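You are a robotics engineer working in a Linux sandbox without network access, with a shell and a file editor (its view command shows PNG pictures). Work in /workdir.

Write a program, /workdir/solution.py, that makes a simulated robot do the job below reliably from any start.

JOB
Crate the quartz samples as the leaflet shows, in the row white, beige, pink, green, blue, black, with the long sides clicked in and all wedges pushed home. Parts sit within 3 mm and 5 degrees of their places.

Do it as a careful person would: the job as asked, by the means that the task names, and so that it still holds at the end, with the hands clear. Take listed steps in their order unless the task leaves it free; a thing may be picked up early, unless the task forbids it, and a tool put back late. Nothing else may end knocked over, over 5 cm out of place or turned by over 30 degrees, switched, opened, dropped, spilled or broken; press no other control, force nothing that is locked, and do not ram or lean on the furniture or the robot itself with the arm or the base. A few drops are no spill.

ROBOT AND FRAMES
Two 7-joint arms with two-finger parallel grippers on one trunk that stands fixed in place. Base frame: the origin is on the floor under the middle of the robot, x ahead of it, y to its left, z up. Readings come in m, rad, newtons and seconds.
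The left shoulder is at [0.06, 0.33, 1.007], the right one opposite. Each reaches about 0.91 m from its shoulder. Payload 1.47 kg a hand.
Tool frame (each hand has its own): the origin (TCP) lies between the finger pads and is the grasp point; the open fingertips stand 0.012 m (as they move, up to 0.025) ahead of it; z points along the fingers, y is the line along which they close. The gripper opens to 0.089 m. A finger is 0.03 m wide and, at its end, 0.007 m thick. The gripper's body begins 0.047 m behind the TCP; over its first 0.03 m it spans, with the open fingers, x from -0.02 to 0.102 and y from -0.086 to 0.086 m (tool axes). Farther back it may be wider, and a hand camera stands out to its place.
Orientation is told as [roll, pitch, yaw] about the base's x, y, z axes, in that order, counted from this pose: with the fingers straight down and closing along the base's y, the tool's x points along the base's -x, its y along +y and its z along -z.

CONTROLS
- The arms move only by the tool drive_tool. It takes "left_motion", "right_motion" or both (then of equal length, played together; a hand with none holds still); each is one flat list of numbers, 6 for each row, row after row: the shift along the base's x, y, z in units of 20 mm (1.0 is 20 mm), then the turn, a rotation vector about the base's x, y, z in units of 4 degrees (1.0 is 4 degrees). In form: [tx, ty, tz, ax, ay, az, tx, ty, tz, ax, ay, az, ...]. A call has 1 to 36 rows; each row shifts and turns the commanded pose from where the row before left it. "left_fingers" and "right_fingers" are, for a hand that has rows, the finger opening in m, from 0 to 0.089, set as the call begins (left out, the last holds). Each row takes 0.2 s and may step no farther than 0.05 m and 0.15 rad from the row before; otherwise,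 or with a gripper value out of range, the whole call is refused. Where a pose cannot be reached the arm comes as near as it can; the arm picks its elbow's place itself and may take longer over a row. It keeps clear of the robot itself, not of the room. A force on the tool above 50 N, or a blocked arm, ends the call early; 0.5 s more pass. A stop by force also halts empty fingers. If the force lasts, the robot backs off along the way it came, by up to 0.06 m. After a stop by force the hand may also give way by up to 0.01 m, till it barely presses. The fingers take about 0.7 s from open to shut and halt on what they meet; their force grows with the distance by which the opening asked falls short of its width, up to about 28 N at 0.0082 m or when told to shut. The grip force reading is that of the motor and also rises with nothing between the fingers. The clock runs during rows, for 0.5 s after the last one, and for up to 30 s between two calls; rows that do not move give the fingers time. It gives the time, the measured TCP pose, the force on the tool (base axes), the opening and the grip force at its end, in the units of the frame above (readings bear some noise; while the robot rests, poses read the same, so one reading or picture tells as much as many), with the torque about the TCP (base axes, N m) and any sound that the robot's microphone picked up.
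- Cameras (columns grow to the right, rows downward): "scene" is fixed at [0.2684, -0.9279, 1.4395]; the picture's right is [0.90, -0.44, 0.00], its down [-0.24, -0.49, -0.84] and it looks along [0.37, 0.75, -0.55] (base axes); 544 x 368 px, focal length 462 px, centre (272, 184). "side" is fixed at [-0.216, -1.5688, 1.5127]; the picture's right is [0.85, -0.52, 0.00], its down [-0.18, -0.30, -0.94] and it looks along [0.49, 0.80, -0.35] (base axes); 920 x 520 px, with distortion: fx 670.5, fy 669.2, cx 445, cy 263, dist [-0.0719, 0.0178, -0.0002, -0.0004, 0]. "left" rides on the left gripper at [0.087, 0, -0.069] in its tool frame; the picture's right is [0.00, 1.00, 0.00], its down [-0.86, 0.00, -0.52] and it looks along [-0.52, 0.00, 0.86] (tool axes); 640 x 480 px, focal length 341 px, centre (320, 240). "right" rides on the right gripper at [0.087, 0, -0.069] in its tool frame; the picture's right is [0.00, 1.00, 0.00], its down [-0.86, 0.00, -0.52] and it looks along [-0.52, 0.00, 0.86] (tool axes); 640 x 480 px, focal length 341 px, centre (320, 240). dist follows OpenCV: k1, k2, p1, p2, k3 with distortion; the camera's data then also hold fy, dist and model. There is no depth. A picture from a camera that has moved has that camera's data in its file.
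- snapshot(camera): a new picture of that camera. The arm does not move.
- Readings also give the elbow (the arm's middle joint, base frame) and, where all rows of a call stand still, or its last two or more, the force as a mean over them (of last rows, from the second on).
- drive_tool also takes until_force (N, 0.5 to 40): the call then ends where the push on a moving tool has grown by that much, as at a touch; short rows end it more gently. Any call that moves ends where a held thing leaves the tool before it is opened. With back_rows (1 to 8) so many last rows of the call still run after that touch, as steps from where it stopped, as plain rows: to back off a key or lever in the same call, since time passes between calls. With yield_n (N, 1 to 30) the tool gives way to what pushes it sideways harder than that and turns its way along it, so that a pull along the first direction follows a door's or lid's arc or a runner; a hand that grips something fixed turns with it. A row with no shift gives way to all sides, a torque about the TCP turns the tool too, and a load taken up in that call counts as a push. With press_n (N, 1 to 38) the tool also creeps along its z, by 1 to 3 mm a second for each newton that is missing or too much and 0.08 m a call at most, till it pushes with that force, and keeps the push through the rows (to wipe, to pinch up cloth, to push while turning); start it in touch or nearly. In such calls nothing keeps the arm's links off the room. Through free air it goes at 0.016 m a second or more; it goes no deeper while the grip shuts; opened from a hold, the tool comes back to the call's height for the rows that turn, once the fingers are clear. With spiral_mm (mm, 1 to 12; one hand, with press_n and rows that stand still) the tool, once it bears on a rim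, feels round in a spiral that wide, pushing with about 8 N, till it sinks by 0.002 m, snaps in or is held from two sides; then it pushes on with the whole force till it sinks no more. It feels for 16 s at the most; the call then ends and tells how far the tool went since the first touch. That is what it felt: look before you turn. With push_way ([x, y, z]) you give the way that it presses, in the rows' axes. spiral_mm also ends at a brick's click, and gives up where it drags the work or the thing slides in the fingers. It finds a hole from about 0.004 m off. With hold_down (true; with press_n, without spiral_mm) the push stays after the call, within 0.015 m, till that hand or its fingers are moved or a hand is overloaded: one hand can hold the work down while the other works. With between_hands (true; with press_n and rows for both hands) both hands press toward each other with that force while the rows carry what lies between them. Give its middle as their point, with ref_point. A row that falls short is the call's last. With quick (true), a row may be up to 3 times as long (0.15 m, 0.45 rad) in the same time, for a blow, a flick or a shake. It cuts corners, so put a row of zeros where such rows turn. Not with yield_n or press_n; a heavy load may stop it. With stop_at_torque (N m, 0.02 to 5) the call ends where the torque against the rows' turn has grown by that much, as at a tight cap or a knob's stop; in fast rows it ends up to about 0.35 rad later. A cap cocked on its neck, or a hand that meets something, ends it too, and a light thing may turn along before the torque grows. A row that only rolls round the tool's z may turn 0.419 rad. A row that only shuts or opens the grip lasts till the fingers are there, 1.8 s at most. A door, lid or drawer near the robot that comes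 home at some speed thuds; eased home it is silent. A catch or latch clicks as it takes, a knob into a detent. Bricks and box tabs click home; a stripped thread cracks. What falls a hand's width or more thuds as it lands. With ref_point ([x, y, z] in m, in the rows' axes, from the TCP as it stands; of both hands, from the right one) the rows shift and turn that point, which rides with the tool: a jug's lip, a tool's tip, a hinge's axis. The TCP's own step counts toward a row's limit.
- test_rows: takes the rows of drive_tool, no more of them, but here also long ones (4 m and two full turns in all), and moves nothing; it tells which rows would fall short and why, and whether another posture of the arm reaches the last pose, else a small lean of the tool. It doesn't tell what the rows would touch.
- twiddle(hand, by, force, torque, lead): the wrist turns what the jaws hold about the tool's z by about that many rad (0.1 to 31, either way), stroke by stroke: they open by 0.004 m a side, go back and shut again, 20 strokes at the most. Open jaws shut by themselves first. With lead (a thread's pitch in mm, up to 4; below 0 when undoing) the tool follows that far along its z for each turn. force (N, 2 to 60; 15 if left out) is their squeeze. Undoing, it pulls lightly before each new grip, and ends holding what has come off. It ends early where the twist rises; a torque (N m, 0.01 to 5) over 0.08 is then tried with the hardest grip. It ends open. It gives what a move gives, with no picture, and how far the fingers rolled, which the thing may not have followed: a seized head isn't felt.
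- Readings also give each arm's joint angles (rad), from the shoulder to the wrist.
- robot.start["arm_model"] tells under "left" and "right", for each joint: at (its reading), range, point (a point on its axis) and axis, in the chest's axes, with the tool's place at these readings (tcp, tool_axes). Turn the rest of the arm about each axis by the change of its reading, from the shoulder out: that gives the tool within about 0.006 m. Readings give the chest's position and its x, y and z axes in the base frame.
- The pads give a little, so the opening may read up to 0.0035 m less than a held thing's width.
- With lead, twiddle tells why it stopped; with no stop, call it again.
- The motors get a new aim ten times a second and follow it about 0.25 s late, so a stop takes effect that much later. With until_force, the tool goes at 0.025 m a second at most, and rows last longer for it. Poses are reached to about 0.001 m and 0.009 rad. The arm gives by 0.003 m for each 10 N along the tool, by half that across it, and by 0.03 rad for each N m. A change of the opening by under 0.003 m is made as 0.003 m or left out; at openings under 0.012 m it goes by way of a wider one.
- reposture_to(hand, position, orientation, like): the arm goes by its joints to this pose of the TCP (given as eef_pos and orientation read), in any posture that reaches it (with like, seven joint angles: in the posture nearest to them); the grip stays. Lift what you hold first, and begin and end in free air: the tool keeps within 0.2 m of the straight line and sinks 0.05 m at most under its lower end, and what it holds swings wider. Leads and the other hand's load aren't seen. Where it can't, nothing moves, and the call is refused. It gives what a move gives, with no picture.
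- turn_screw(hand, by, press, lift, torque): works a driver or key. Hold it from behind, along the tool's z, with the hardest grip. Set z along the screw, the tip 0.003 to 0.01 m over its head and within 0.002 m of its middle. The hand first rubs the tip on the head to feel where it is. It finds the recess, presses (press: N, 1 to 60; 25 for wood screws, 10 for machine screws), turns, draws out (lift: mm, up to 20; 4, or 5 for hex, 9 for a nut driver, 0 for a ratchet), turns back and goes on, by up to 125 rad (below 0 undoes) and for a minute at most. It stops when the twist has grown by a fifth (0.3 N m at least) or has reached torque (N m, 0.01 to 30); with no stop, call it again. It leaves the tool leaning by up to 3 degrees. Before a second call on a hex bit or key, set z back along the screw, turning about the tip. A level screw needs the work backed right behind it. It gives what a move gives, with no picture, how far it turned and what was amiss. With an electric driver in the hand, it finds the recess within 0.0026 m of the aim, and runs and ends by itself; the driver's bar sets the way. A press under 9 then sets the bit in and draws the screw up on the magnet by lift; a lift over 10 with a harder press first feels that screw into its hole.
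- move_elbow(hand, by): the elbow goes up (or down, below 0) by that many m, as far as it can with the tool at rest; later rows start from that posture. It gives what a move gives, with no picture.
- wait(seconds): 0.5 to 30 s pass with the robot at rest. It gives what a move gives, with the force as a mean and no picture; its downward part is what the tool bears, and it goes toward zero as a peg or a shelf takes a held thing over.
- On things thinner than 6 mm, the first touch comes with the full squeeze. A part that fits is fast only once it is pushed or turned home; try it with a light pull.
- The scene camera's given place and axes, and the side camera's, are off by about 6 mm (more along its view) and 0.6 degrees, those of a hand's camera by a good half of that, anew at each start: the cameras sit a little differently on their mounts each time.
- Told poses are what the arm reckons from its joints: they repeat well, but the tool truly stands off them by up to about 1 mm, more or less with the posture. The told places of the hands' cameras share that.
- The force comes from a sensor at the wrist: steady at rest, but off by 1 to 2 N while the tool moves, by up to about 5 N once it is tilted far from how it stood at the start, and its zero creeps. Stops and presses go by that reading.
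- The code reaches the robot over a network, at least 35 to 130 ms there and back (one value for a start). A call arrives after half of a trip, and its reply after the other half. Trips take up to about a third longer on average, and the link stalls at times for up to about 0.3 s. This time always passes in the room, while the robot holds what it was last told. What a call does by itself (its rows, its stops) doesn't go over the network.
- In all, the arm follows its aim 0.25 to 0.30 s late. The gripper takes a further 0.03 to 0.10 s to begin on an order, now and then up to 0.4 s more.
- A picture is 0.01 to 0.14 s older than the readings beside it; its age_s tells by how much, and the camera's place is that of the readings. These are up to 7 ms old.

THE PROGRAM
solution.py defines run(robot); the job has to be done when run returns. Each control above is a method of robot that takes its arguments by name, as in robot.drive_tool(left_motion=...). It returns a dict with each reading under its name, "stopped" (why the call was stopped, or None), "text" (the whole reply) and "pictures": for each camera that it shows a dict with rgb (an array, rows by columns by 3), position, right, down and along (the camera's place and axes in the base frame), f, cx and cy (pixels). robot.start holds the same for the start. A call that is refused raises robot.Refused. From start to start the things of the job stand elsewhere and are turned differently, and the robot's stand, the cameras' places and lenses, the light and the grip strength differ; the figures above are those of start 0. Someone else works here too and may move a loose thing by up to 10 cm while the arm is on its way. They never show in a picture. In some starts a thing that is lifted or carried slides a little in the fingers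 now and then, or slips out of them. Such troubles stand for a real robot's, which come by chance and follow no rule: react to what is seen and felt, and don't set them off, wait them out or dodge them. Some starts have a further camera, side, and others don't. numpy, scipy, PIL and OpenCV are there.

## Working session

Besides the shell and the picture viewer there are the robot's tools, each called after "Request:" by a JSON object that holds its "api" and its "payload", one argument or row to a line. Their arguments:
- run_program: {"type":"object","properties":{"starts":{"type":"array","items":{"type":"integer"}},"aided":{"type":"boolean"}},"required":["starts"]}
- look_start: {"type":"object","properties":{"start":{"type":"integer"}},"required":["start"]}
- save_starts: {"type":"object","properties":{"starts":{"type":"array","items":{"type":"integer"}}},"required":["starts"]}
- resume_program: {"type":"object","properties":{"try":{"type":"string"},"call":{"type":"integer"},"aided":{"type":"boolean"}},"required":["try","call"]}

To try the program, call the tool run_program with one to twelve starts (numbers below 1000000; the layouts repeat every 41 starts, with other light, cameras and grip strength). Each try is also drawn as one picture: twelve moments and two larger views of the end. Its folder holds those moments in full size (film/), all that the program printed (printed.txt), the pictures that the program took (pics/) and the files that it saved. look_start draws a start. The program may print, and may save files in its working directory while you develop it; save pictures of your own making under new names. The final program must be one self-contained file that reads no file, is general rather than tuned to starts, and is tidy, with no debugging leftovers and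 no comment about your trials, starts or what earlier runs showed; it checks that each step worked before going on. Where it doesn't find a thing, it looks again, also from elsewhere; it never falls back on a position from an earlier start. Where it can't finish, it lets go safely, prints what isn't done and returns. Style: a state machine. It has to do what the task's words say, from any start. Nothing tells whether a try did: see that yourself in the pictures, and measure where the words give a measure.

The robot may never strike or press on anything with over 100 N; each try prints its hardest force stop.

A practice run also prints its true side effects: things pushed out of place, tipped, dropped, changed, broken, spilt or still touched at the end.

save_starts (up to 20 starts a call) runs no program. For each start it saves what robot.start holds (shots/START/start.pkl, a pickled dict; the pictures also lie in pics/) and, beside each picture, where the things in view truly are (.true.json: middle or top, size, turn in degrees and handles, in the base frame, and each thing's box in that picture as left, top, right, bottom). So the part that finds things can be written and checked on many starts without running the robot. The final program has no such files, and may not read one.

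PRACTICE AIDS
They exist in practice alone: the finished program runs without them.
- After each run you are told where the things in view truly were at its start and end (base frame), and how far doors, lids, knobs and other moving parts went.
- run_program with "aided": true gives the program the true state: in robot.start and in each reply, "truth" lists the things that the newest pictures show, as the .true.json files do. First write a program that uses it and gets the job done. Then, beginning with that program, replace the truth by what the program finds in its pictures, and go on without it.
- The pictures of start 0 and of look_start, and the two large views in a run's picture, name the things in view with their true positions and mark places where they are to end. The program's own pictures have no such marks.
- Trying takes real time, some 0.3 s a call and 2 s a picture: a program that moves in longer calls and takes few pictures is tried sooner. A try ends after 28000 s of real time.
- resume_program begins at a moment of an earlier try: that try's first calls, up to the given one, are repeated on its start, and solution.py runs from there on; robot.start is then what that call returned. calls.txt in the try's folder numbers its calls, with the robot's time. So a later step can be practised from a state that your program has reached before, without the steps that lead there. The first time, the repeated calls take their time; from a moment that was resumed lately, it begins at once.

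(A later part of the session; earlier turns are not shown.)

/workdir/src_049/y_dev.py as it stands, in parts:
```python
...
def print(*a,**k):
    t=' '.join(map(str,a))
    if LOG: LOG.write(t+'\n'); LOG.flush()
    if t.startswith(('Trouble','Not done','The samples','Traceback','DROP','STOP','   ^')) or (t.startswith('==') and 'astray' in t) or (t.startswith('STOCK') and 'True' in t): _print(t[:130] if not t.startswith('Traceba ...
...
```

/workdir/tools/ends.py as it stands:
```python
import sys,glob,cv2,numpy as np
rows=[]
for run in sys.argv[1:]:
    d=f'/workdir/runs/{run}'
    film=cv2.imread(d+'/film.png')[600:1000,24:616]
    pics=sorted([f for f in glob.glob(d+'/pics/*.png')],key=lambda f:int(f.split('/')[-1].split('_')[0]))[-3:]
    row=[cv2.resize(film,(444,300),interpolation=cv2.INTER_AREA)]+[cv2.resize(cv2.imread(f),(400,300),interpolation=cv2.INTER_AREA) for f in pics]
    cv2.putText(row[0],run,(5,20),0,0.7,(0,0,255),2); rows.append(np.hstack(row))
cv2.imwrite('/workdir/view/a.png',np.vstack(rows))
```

View /workdir/view/a.png

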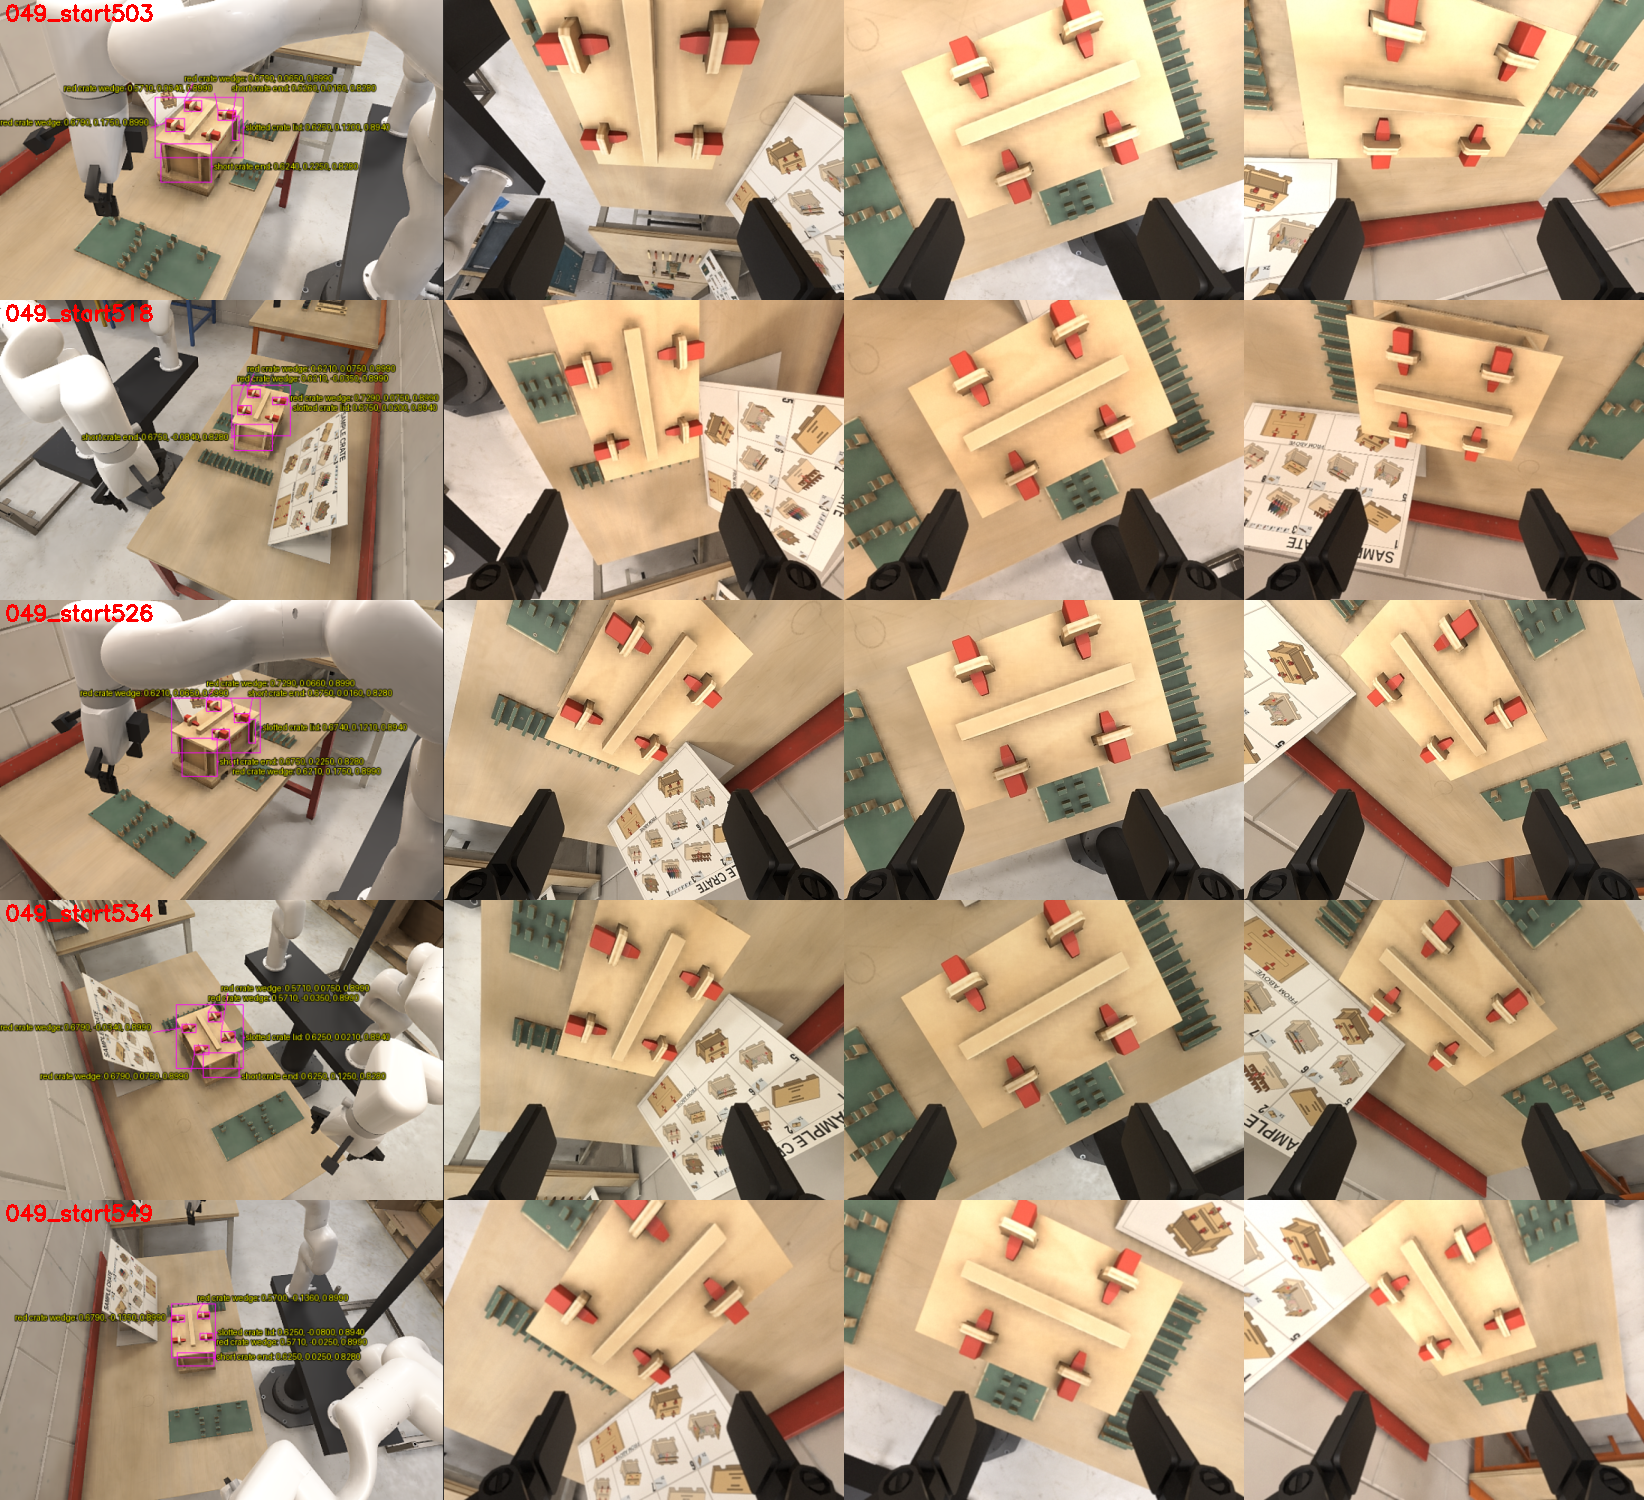

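Request:
{"api": "run_program", "payload": {
  "starts": [556,565,572,581,592,601,612]
}}

```text
start 556: the program ran to its end; ended at 881 s after 375 calls; force stops 0; side effects: none; picture: runs/050_start556/film.png
truly, at the start (base frame, m): notched comb middle [0.4, 0.02, 0.766], turned -90.0 degrees; short crate end middle [0.462, 0.33, 0.798], turned 0.0 degrees; padded batten middle [0.54, 0.282, 0.747], turned 3.0 degrees; notched comb middle [0.444, 0.02, 0.766], turned -90.0 degrees; short crate end middle [0.638, 0.33, 0.798], turned 0.0 degrees; padded batten middle [0.638, 0.229, 0.747], turned 9.0 degrees; white quartz sample middle [0.575, -0.195, 0.786], turned -90.0 degrees; beige quartz sample middle [0.425, -0.195, 0.786], turned -90.0 degrees; pink quartz sample middle [0.675, -0.195, 0.786], turned -90.0 degrees; green quartz sample middle [0.475, -0.195, 0.786], turned -90.0 degrees; blue quartz sample middle [0.625, -0.195, 0.786], turned -90.0 degrees; black quartz sample middle [0.525, -0.195, 0.786], turned -90.0 degrees; slotted crate lid middle [0.53, -0.391, 0.753], turned 7.0 degrees; red crate wedge middle [0.352, 0.137, 0.75], turned 2.0 degrees; red crate wedge middle [0.484, 0.225, 0.75], turned -40.0 degrees; red crate wedge middle [0.374, -0.205, 0.75], turned -71.0 degrees
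truly, at the end (base frame, m): notched comb middle [0.549, 0.02, 0.785], turned -90.0 degrees; short crate end middle [0.575, 0.125, 0.828], turned 0.0 degrees; padded batten middle [0.601, 0.02, 0.872], turned 90.0 degrees; notched comb middle [0.601, 0.02, 0.785], turned -90.0 degrees; short crate end middle [0.576, -0.084, 0.828], turned 0.0 degrees; padded batten middle [0.549, 0.02, 0.872], turned -90.0 degrees; white quartz sample middle [0.576, 0.102, 0.824], turned 180.0 degrees; beige quartz sample middle [0.576, 0.069, 0.824], turned 0.0 degrees; pink quartz sample middle [0.576, 0.036, 0.824], turned 0.0 degrees; green quartz sample middle [0.576, 0.003, 0.824], turned 0.0 degrees; blue quartz sample middle [0.575, -0.029, 0.824], turned 0.0 degrees; black quartz sample middle [0.576, -0.062, 0.824], turned 0.0 degrees; slotted crate lid middle [0.575, 0.021, 0.894], turned 90.0 degrees; red crate wedge middle [0.629, -0.034, 0.899], turned 90.0 degrees; red crate wedge middle [0.521, -0.035, 0.899], turned -90.0 degrees; red crate wedge middle [0.521, 0.075, 0.899], turned -90.0 degrees
The samples are crated.

start 565: the program ran to its end; ended at 1838 s after 686 calls; force stops 0; side effects: none; picture: runs/050_start565/film.png
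truly, at the start (base frame, m): notched comb middle [0.5, 0.02, 0.766], turned -90.0 degrees; short crate end middle [0.562, 0.33, 0.798], turned 0.0 degrees; padded batten middle [0.689, 0.208, 0.747], turned -9.0 degrees; notched comb middle [0.544, 0.02, 0.766], turned -90.0 degrees; short crate end middle [0.738, 0.33, 0.798], turned 0.0 degrees; padded batten middle [0.825, 0.041, 0.747], turned -83.0 degrees; white quartz sample middle [0.675, -0.195, 0.786], turned -90.0 degrees; beige quartz sample middle [0.525, -0.195, 0.786], turned -90.0 degrees; pink quartz sample middle [0.775, -0.195, 0.786], turned -90.0 degrees; green quartz sample middle [0.575, -0.195, 0.786], turned -90.0 degrees; blue quartz sample middle [0.725, -0.195, 0.786], turned -90.0 degrees; black quartz sample middle [0.625, -0.195, 0.786], turned -90.0 degrees; slotted crate lid middle [0.649, -0.408, 0.753], turned -13.0 degrees; red crate wedge middle [0.637, 0.515, 0.75], turned -114.0 degrees; red crate wedge middle [0.465, 0.119, 0.75], turned 178.0 degrees; red crate wedge middle [0.52, 0.184, 0.75], turned -101.0 degrees
truly, at the end (base frame, m): 
Trouble in approach: the batten isn't seen where it was
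Trouble in carry: the arm fell short
Trouble in recover: it found no way there; nothing moved
Trouble in inspect: the arm fell short
Trouble in carry: stopped on the way: stopped in row 6 (left hand): the held thing left the tool; the commanded pose is now the measured one
Trouble in carry: stopped on the way: stopped in row 6 (left hand): the held thing left the tool; the commanded pose is now the measured one
Trouble in lower: the batten doesn't go in
Trouble in approach: the batten has been moved
Trouble in approach: the batten has been moved
Trouble in lower: the lid doesn't go in
Trouble in inspect: the far batten isn't in its place
Not done: far batten, lid, far right wedge, far left wedge, near right wedge, near left wedge.

start 572: the program ran to its end; ended at 1255 s after 513 calls; force stops 0; side effects: none; picture: runs/050_start572/film.png
truly, at the start (base frame, m): notched comb middle [0.35, 0.02, 0.766], turned -90.0 degrees; short crate end middle [0.412, 0.33, 0.798], turned 0.0 degrees; padded batten middle [0.57, 0.283, 0.747], turned 4.0 degrees; notched comb middle [0.394, 0.02, 0.766], turned -90.0 degrees; short crate end middle [0.588, 0.33, 0.798], turned 0.0 degrees; padded batten middle [0.61, 0.222, 0.747], turned 12.0 degrees; white quartz sample middle [0.525, -0.195, 0.786], turned -90.0 degrees; beige quartz sample middle [0.375, -0.195, 0.786], turned -90.0 degrees; pink quartz sample middle [0.625, -0.195, 0.786], turned -90.0 degrees; green quartz sample middle [0.425, -0.195, 0.786], turned -90.0 degrees; blue quartz sample middle [0.575, -0.195, 0.786], turned -90.0 degrees; black quartz sample middle [0.475, -0.195, 0.786], turned -90.0 degrees; slotted crate lid middle [0.48, -0.41, 0.753], turned -3.0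 degrees; red crate wedge middle [0.384, 0.249, 0.75], turned 80.0 degrees; red crate wedge middle [0.384, 0.192, 0.75], turned 175.0 degrees; red crate wedge middle [0.664, 0.062, 0.75], turned -24.0 degrees
truly, at the end (base frame, m): notched comb middle [0.499, 0.02, 0.785], turned -90.0 degrees; short crate end middle [0.525, 0.125, 0.828], turned 0.0 degrees; padded batten middle [0.551, 0.02, 0.872], turned -90.0 degrees; notched comb middle [0.551, 0.02, 0.785], turned -90.0 degrees; short crate end middle [0.525, -0.084, 0.828], turned 0.0 degrees; padded batten middle [0.499, 0.02, 0.872], turned -90.0 degrees; white quartz sample middle [0.525, 0.102, 0.824], turned 0.0 degrees; beige quartz sample middle [0.525, 0.069, 0.824], turned 0.0 degrees; pink quartz sample middle [0.526, 0.036, 0.824], turned 0.0 degrees; green quartz sample middle [0.524, 0.003, 0.824], turned 0.0 degrees; blue quartz sample middle [0.525, -0.03, 0.824], turned 0.0 degrees; black quartz sample middle [0.524, -0.063, 0.824], turned 0.0 degrees; slotted crate lid middle [0.525, 0.02, 0.894], turned 90.0 degrees; red crate wedge middle [0.471, -0.034, 0.899], turned -90.0 degrees; red crate wedge middle [0.579, 0.075, 0.899], turned 89.0 degrees; red crate wedge middle [0.579, -0.035, 0.899], turned 90.0 degrees
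Trouble in carry: stopped on the way: stopped in row 4 (left hand): the held thing left the tool; the commanded pose is now the measured one
Trouble in grip: the fingers didn't shut on the batten
Trouble in carry: the arm fell short
The samples are crated.

start 581: the program ran to its end; ended at 1137 s after 471 calls; force stops 0; side effects: none; picture: runs/050_start581/film.png
truly, at the start (base frame, m): notched comb middle [0.4, 0.02, 0.766], turned -90.0 degrees; short crate end middle [0.462, 0.33, 0.798], turned 0.0 degrees; padded batten middle [0.578, 0.525, 0.747], turned 20.0 degrees; notched comb middle [0.444, 0.02, 0.766], turned -90.0 degrees; short crate end middle [0.638, 0.33, 0.798], turned 0.0 degrees; padded batten middle [0.779, 0.086, 0.747], turned -63.0 degrees; white quartz sample middle [0.575, -0.195, 0.786], turned -90.0 degrees; beige quartz sample middle [0.425, -0.195, 0.786], turned -90.0 degrees; pink quartz sample middle [0.675, -0.195, 0.786], turned -90.0 degrees; green quartz sample middle [0.475, -0.195, 0.786], turned -90.0 degrees; blue quartz sample middle [0.625, -0.195, 0.786], turned -90.0 degrees; black quartz sample middle [0.525, -0.195, 0.786], turned -90.0 degrees; slotted crate lid middle [0.618, -0.385, 0.753], turned 28.0 degrees; red crate wedge middle [0.469, 0.229, 0.75], turned -63.0 degrees; red crate wedge middle [0.626, 0.207, 0.75], turned 106.0 degrees; red crate wedge middle [0.366, -0.011, 0.75], turned 177.0 degrees
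truly, at the end (base frame, m): notched comb middle [0.548, 0.02, 0.785], turned -89.0 degrees; short crate end middle [0.574, 0.124, 0.828], turned 0.0 degrees; notched comb middle [0.6, 0.02, 0.785], turned -90.0 degrees; short crate end middle [0.575, -0.085, 0.828], turned 0.0 degrees; padded batten middle [0.601, 0.02, 0.872], turned -90.0 degrees; white quartz sample middle [0.574, 0.103, 0.824], turned 180.0 degrees; beige quartz sample middle [0.575, 0.069, 0.824], turned 0.0 degrees; pink quartz sample middle [0.573, 0.036, 0.824], turned 0.0 degrees; green quartz sample middle [0.575, 0.003, 0.824], turned 0.0 degrees; blue quartz sample middle [0.575, -0.03, 0.824], turned 0.0 degrees; black quartz sample middle [0.576, -0.063, 0.824], turned 0.0 degrees; slotted crate lid middle [0.573, 0.02, 0.894], turned 90.0 degrees; red crate wedge middle [0.52, -0.035, 0.899], turned -90.0 degrees; red crate wedge middle [0.628, 0.075, 0.899], turned 90.0 degrees; red crate wedge middle [0.628, -0.034, 0.899], turned 91.0 degrees; red crate wedge middle [0.52, 0.074, 0.899], turned -90.0 degrees
Trouble in grip: the fingers met something on their way to the batten
Trouble in push_in: the near left wedge doesn't go home
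The samples are crated.

start 592: the program ran to its end; ended at 1126 s after 477 calls; force stops 0; side effects: none; picture: runs/050_start592/film.png
truly, at the start (base frame, m): notched comb middle [0.5, 0.07, 0.766], turned -90.0 degrees; short crate end middle [0.562, 0.38, 0.798], turned 0.0 degrees; padded batten middle [0.641, 0.564, 0.747], turned -158.0 degrees; notched comb middle [0.544, 0.07, 0.766], turned -90.0 degrees; short crate end middle [0.738, 0.38, 0.798], turned 0.0 degrees; padded batten middle [0.686, 0.237, 0.747], turned -177.0 degrees; white quartz sample middle [0.675, -0.145, 0.786], turned -90.0 degrees; beige quartz sample middle [0.525, -0.145, 0.786], turned -90.0 degrees; pink quartz sample middle [0.775, -0.145, 0.786], turned -90.0 degrees; green quartz sample middle [0.575, -0.145, 0.786], turned -90.0 degrees; blue quartz sample middle [0.725, -0.145, 0.786], turned -90.0 degrees; black quartz sample middle [0.625, -0.145, 0.786], turned -90.0 degrees; slotted crate lid middle [0.721, -0.383, 0.753], turned 39.0 degrees; red crate wedge middle [0.64, 0.294, 0.75], turned 113.0 degrees; red crate wedge middle [0.498, 0.211, 0.75], turned 4.0 degrees; red crate wedge middle [0.815, 0.015, 0.75], turned 4.0 degrees
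truly, at the end (base frame, m): notched comb middle [0.649, 0.07, 0.785], turned -90.0 degrees; short crate end middle [0.674, 0.175, 0.828], turned 0.0 degrees; notched comb middle [0.701, 0.071, 0.785], turned 91.0 degrees; short crate end middle [0.675, -0.034, 0.828], turned 0.0 degrees; padded batten middle [0.701, 0.071, 0.872], turned 90.0 degrees; white quartz sample middle [0.675, 0.152, 0.824], turned -179.0 degrees; beige quartz sample middle [0.674, 0.12, 0.824], turned 1.0 degrees; pink quartz sample middle [0.675, 0.087, 0.824], turned -180.0 degrees; green quartz sample middle [0.676, 0.053, 0.824], turned 1.0 degrees; blue quartz sample middle [0.674, 0.021, 0.824], turned -179.0 degrees; black quartz sample middle [0.675, -0.012, 0.824], turned -180.0 degrees; slotted crate lid middle [0.675, 0.071, 0.894], turned 90.0 degrees; red crate wedge middle [0.729, 0.016, 0.899], turned 91.0 degrees; red crate wedge middle [0.62, 0.125, 0.899], turned -89.0 degrees; red crate wedge middle [0.729, 0.125, 0.899], turned 89.0 degrees; red crate wedge middle [0.621, 0.016, 0.899], turned -90.0 degrees
The samples are crated.

start 601: the program ran to its end; ended at 1141 s after 446 calls; force stops 0; side effects: none; picture: runs/050_start601/film.png
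truly, at the start (base frame, m): notched comb middle [0.5, 0.02, 0.766], turned -90.0 degrees; short crate end middle [0.562, 0.33, 0.798], turned 0.0 degrees; padded batten middle [0.771, 0.274, 0.747], turned -3.0 degrees; notched comb middle [0.544, 0.02, 0.766], turned -90.0 degrees; short crate end middle [0.738, 0.33, 0.798], turned 0.0 degrees; padded batten middle [0.71, 0.23, 0.747], turned 0.0 degrees; white quartz sample middle [0.675, -0.195, 0.786], turned -90.0 degrees; beige quartz sample middle [0.525, -0.195, 0.786], turned -90.0 degrees; pink quartz sample middle [0.775, -0.195, 0.786], turned -90.0 degrees; green quartz sample middle [0.575, -0.195, 0.786], turned -90.0 degrees; blue quartz sample middle [0.725, -0.195, 0.786], turned -90.0 degrees; black quartz sample middle [0.625, -0.195, 0.786], turned -90.0 degrees; slotted crate lid middle [0.714, -0.406, 0.753], turned -13.0 degrees; red crate wedge middle [0.535, 0.269, 0.75], turned -74.0 degrees; red crate wedge middle [0.832, 0.137, 0.75], turned 65.0 degrees; red crate wedge middle [0.534, 0.15, 0.75], turned -73.0 degrees
truly, at the end (base frame, m): notched comb middle [0.701, 0.021, 0.785], turned -90.0 degrees; short crate end middle [0.675, 0.125, 0.828], turned 0.0 degrees; padded batten middle [0.702, 0.02, 0.872], turned -90.0 degrees; notched comb middle [0.649, 0.02, 0.785], turned 90.0 degrees; short crate end middle [0.675, -0.084, 0.828], turned 0.0 degrees; padded batten middle [0.65, 0.02, 0.872], turned -90.0 degrees; white quartz sample middle [0.675, 0.103, 0.824], turned -180.0 degrees; beige quartz sample middle [0.676, 0.07, 0.824], turned 1.0 degrees; pink quartz sample middle [0.675, 0.038, 0.824], turned -180.0 degrees; green quartz sample middle [0.675, 0.004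, 0.824], turned 0.0 degrees; blue quartz sample middle [0.676, -0.029, 0.824], turned -180.0 degrees; black quartz sample middle [0.675, -0.062, 0.824], turned 180.0 degrees; slotted crate lid middle [0.675, 0.021, 0.894], turned 90.0 degrees; red crate wedge middle [0.621, -0.035, 0.899], turned -90.0 degrees; red crate wedge middle [0.729, 0.075, 0.899], turned 90.0 degrees; red crate wedge middle [0.621, 0.076, 0.899], turned -90.0 degrees
Trouble in carry: stopped on the way: stopped in row 7 (left hand): the held thing left the tool; the commanded pose is now the measured one
The samples are crated.

start 612: the program ran to its end; ended at 1218 s after 461 calls; force stops 0; side effects: none; picture: runs/050_start612/film.png
truly, at the start (base frame, m): notched comb middle [0.5, -0.03, 0.766], turned -90.0 degrees; short crate end middle [0.562, 0.28, 0.798], turned 0.0 degrees; padded batten middle [0.778, 0.239, 0.747], turned 2.0 degrees; notched comb middle [0.544, -0.03, 0.766], turned -90.0 degrees; short crate end middle [0.738, 0.28, 0.798], turned 0.0 degrees; padded batten middle [0.849, 0.175, 0.747], turned 15.0 degrees; white quartz sample middle [0.675, -0.245, 0.786], turned -90.0 degrees; beige quartz sample middle [0.525, -0.245, 0.786], turned -90.0 degrees; pink quartz sample middle [0.775, -0.245, 0.786], turned -90.0 degrees; green quartz sample middle [0.575, -0.245, 0.786], turned -90.0 degrees; blue quartz sample middle [0.725, -0.245, 0.786], turned -90.0 degrees; black quartz sample middle [0.625, -0.245, 0.786], turned -90.0 degrees; slotted crate lid middle [0.624, -0.481, 0.753], turned 163.0 degrees; red crate wedge middle [0.86, 0.015, 0.75], turned -39.0 degrees; red crate wedge middle [0.502, 0.158, 0.75], turned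 -51.0 degrees; red crate wedge middle [0.526, 0.222, 0.75], turned -42.0 degrees
truly, at the end (base frame, m): notched comb middle [0.649, -0.029, 0.785], turned -90.0 degrees; short crate end middle [0.675, 0.074, 0.828], turned 0.0 degrees; padded batten middle [0.649, -0.03, 0.872], turned -90.0 degrees; notched comb middle [0.701, -0.029, 0.785], turned -90.0 degrees; short crate end middle [0.675, -0.134, 0.828], turned 0.0 degrees; padded batten middle [0.701, -0.03, 0.872], turned -90.0 degrees; white quartz sample middle [0.676, 0.053, 0.824], turned 180.0 degrees; beige quartz sample middle [0.675, 0.02, 0.824], turned 179.0 degrees; pink quartz sample middle [0.676, -0.013, 0.824], turned 179.0 degrees; green quartz sample middle [0.676, -0.046, 0.824], turned 179.0 degrees; blue quartz sample middle [0.675, -0.079, 0.824], turned 179.0 degrees; black quartz sample middle [0.675, -0.112, 0.824], turned -1.0 degrees; slotted crate lid middle [0.675, -0.029, 0.894], turned -90.0 degrees; red crate wedge middle [0.621, 0.025, 0.899], turned -90.0 degrees; red crate wedge middle [0.621, -0.084, 0.899], turned -90.0 degrees; red crate wedge middle [0.729, 0.025, 0.899], turned 90.0 degrees
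Trouble in carry: stopped on the way: stopped in row 12 (left hand): the held thing left the tool; the commanded pose is now the measured one
Trouble in grip: the fingers met something on their way to the wedge
The samples are crated.
```

```bash
cd /workdir; python3 tools/ends.py 050_start556 050_start572 050_start581 050_start592 050_start601 050_start612; python3 -c "
import cv2; im=cv2.imread('view/a.png'); cv2.imwrite('view/a.png',cv2.resize(im,None,fx=0.8,fy=0.8,interpolation=cv2.INTER_AREA))"
```

```text
(no output)
```

View /workdir/view/a.png

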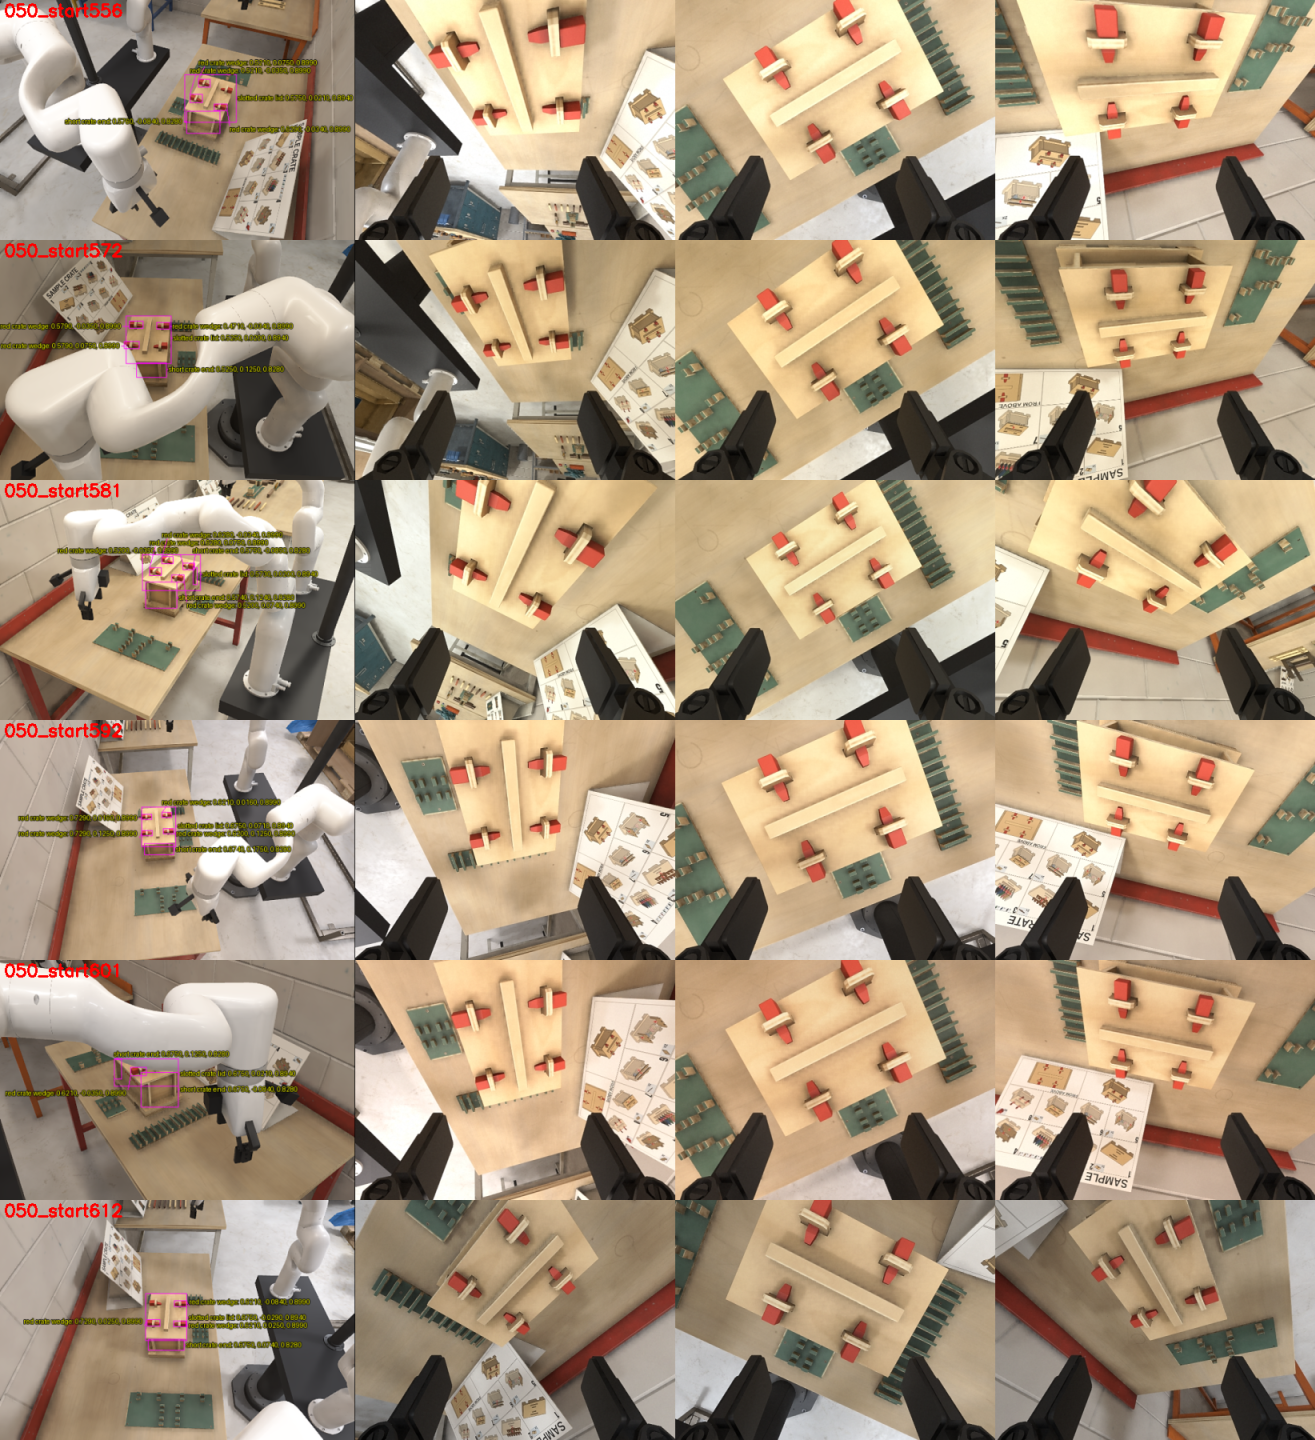

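View /workdir/runs/050_start565/film.png

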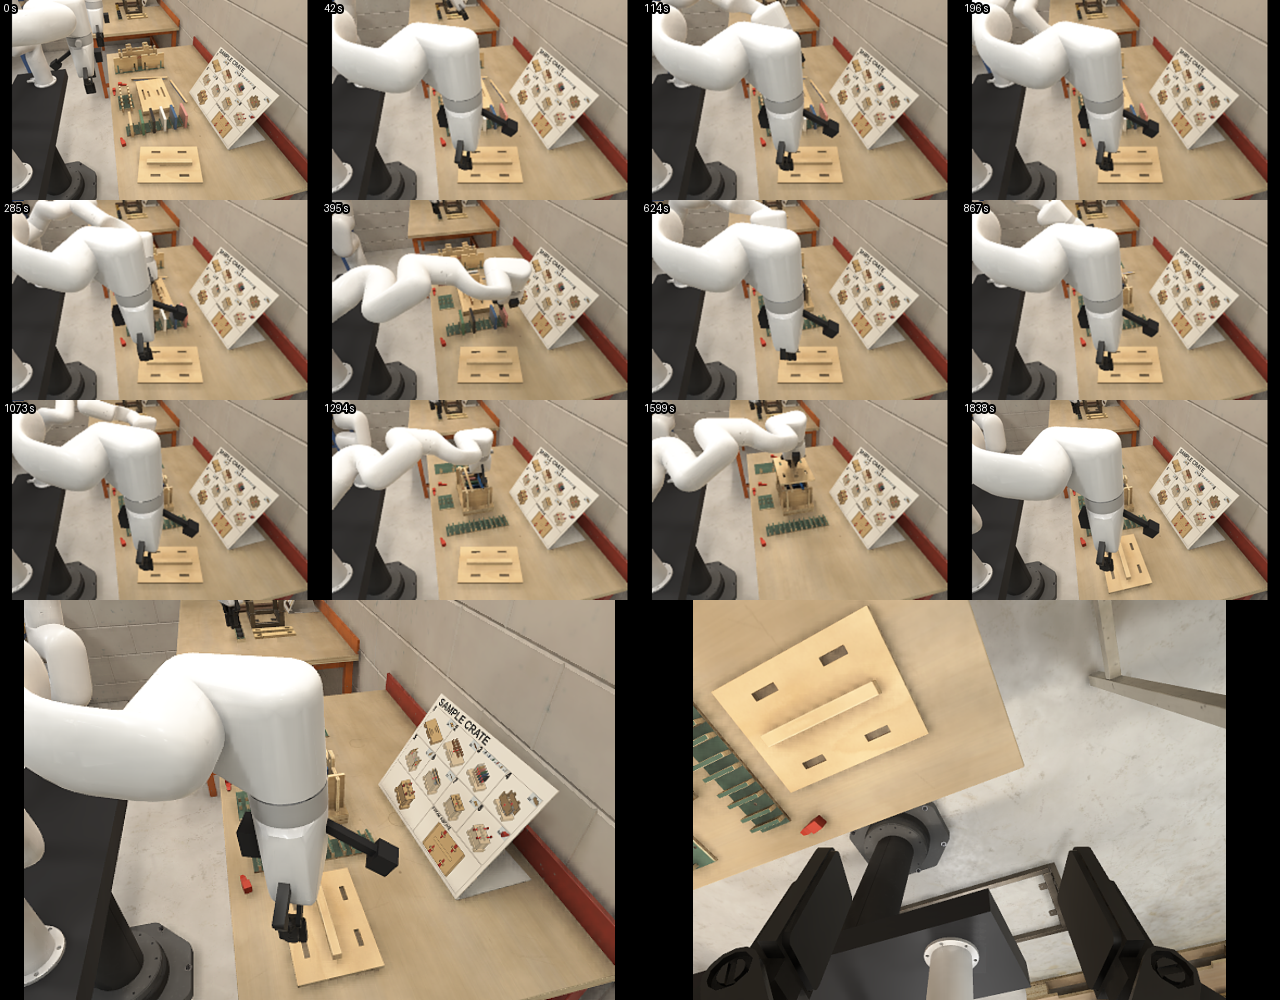

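```bash
cd /workdir; python3 - <<'EOF'
import glob,cv2,numpy as np
d='runs/050_start565'
snaps=[l.split()[:2] for l in open(d+'/calls.txt') if 'snapshot' in l]
files=sorted([f for f in glob.glob(d+'/pics/*.png') if '/000_' not in f],key=lambda f:int(f.split('/')[-1].split('_')[0]))
print(len(snaps),len(files))
L=[(s,f) for s,f in zip(snaps,files) if float(s[1])>840]
print(len(L))
def sheet(L,name):
    ims=[]
    for s,f in L:
        im=cv2.resize(cv2.imread(f),(256,192),interpolation=cv2.INTER_AREA); cv2.putText(im,f"{f.split('/')[-1][:5]} c{s[0]} {float(s[1]):.0f}s",(3,14),0,0.5,(0,0,255),2); ims.append(im)
    while len(ims)%7: ims.append(ims[0]*0)
    cv2.imwrite(name,np.vstack([np.hstack(ims[i:i+7]) for i in range(0,len(ims),7)]))
sheet(L[:49],'view/a.png'); sheet(L[49:],'view/b.png')
EOF
```

```text
170 170
88
```

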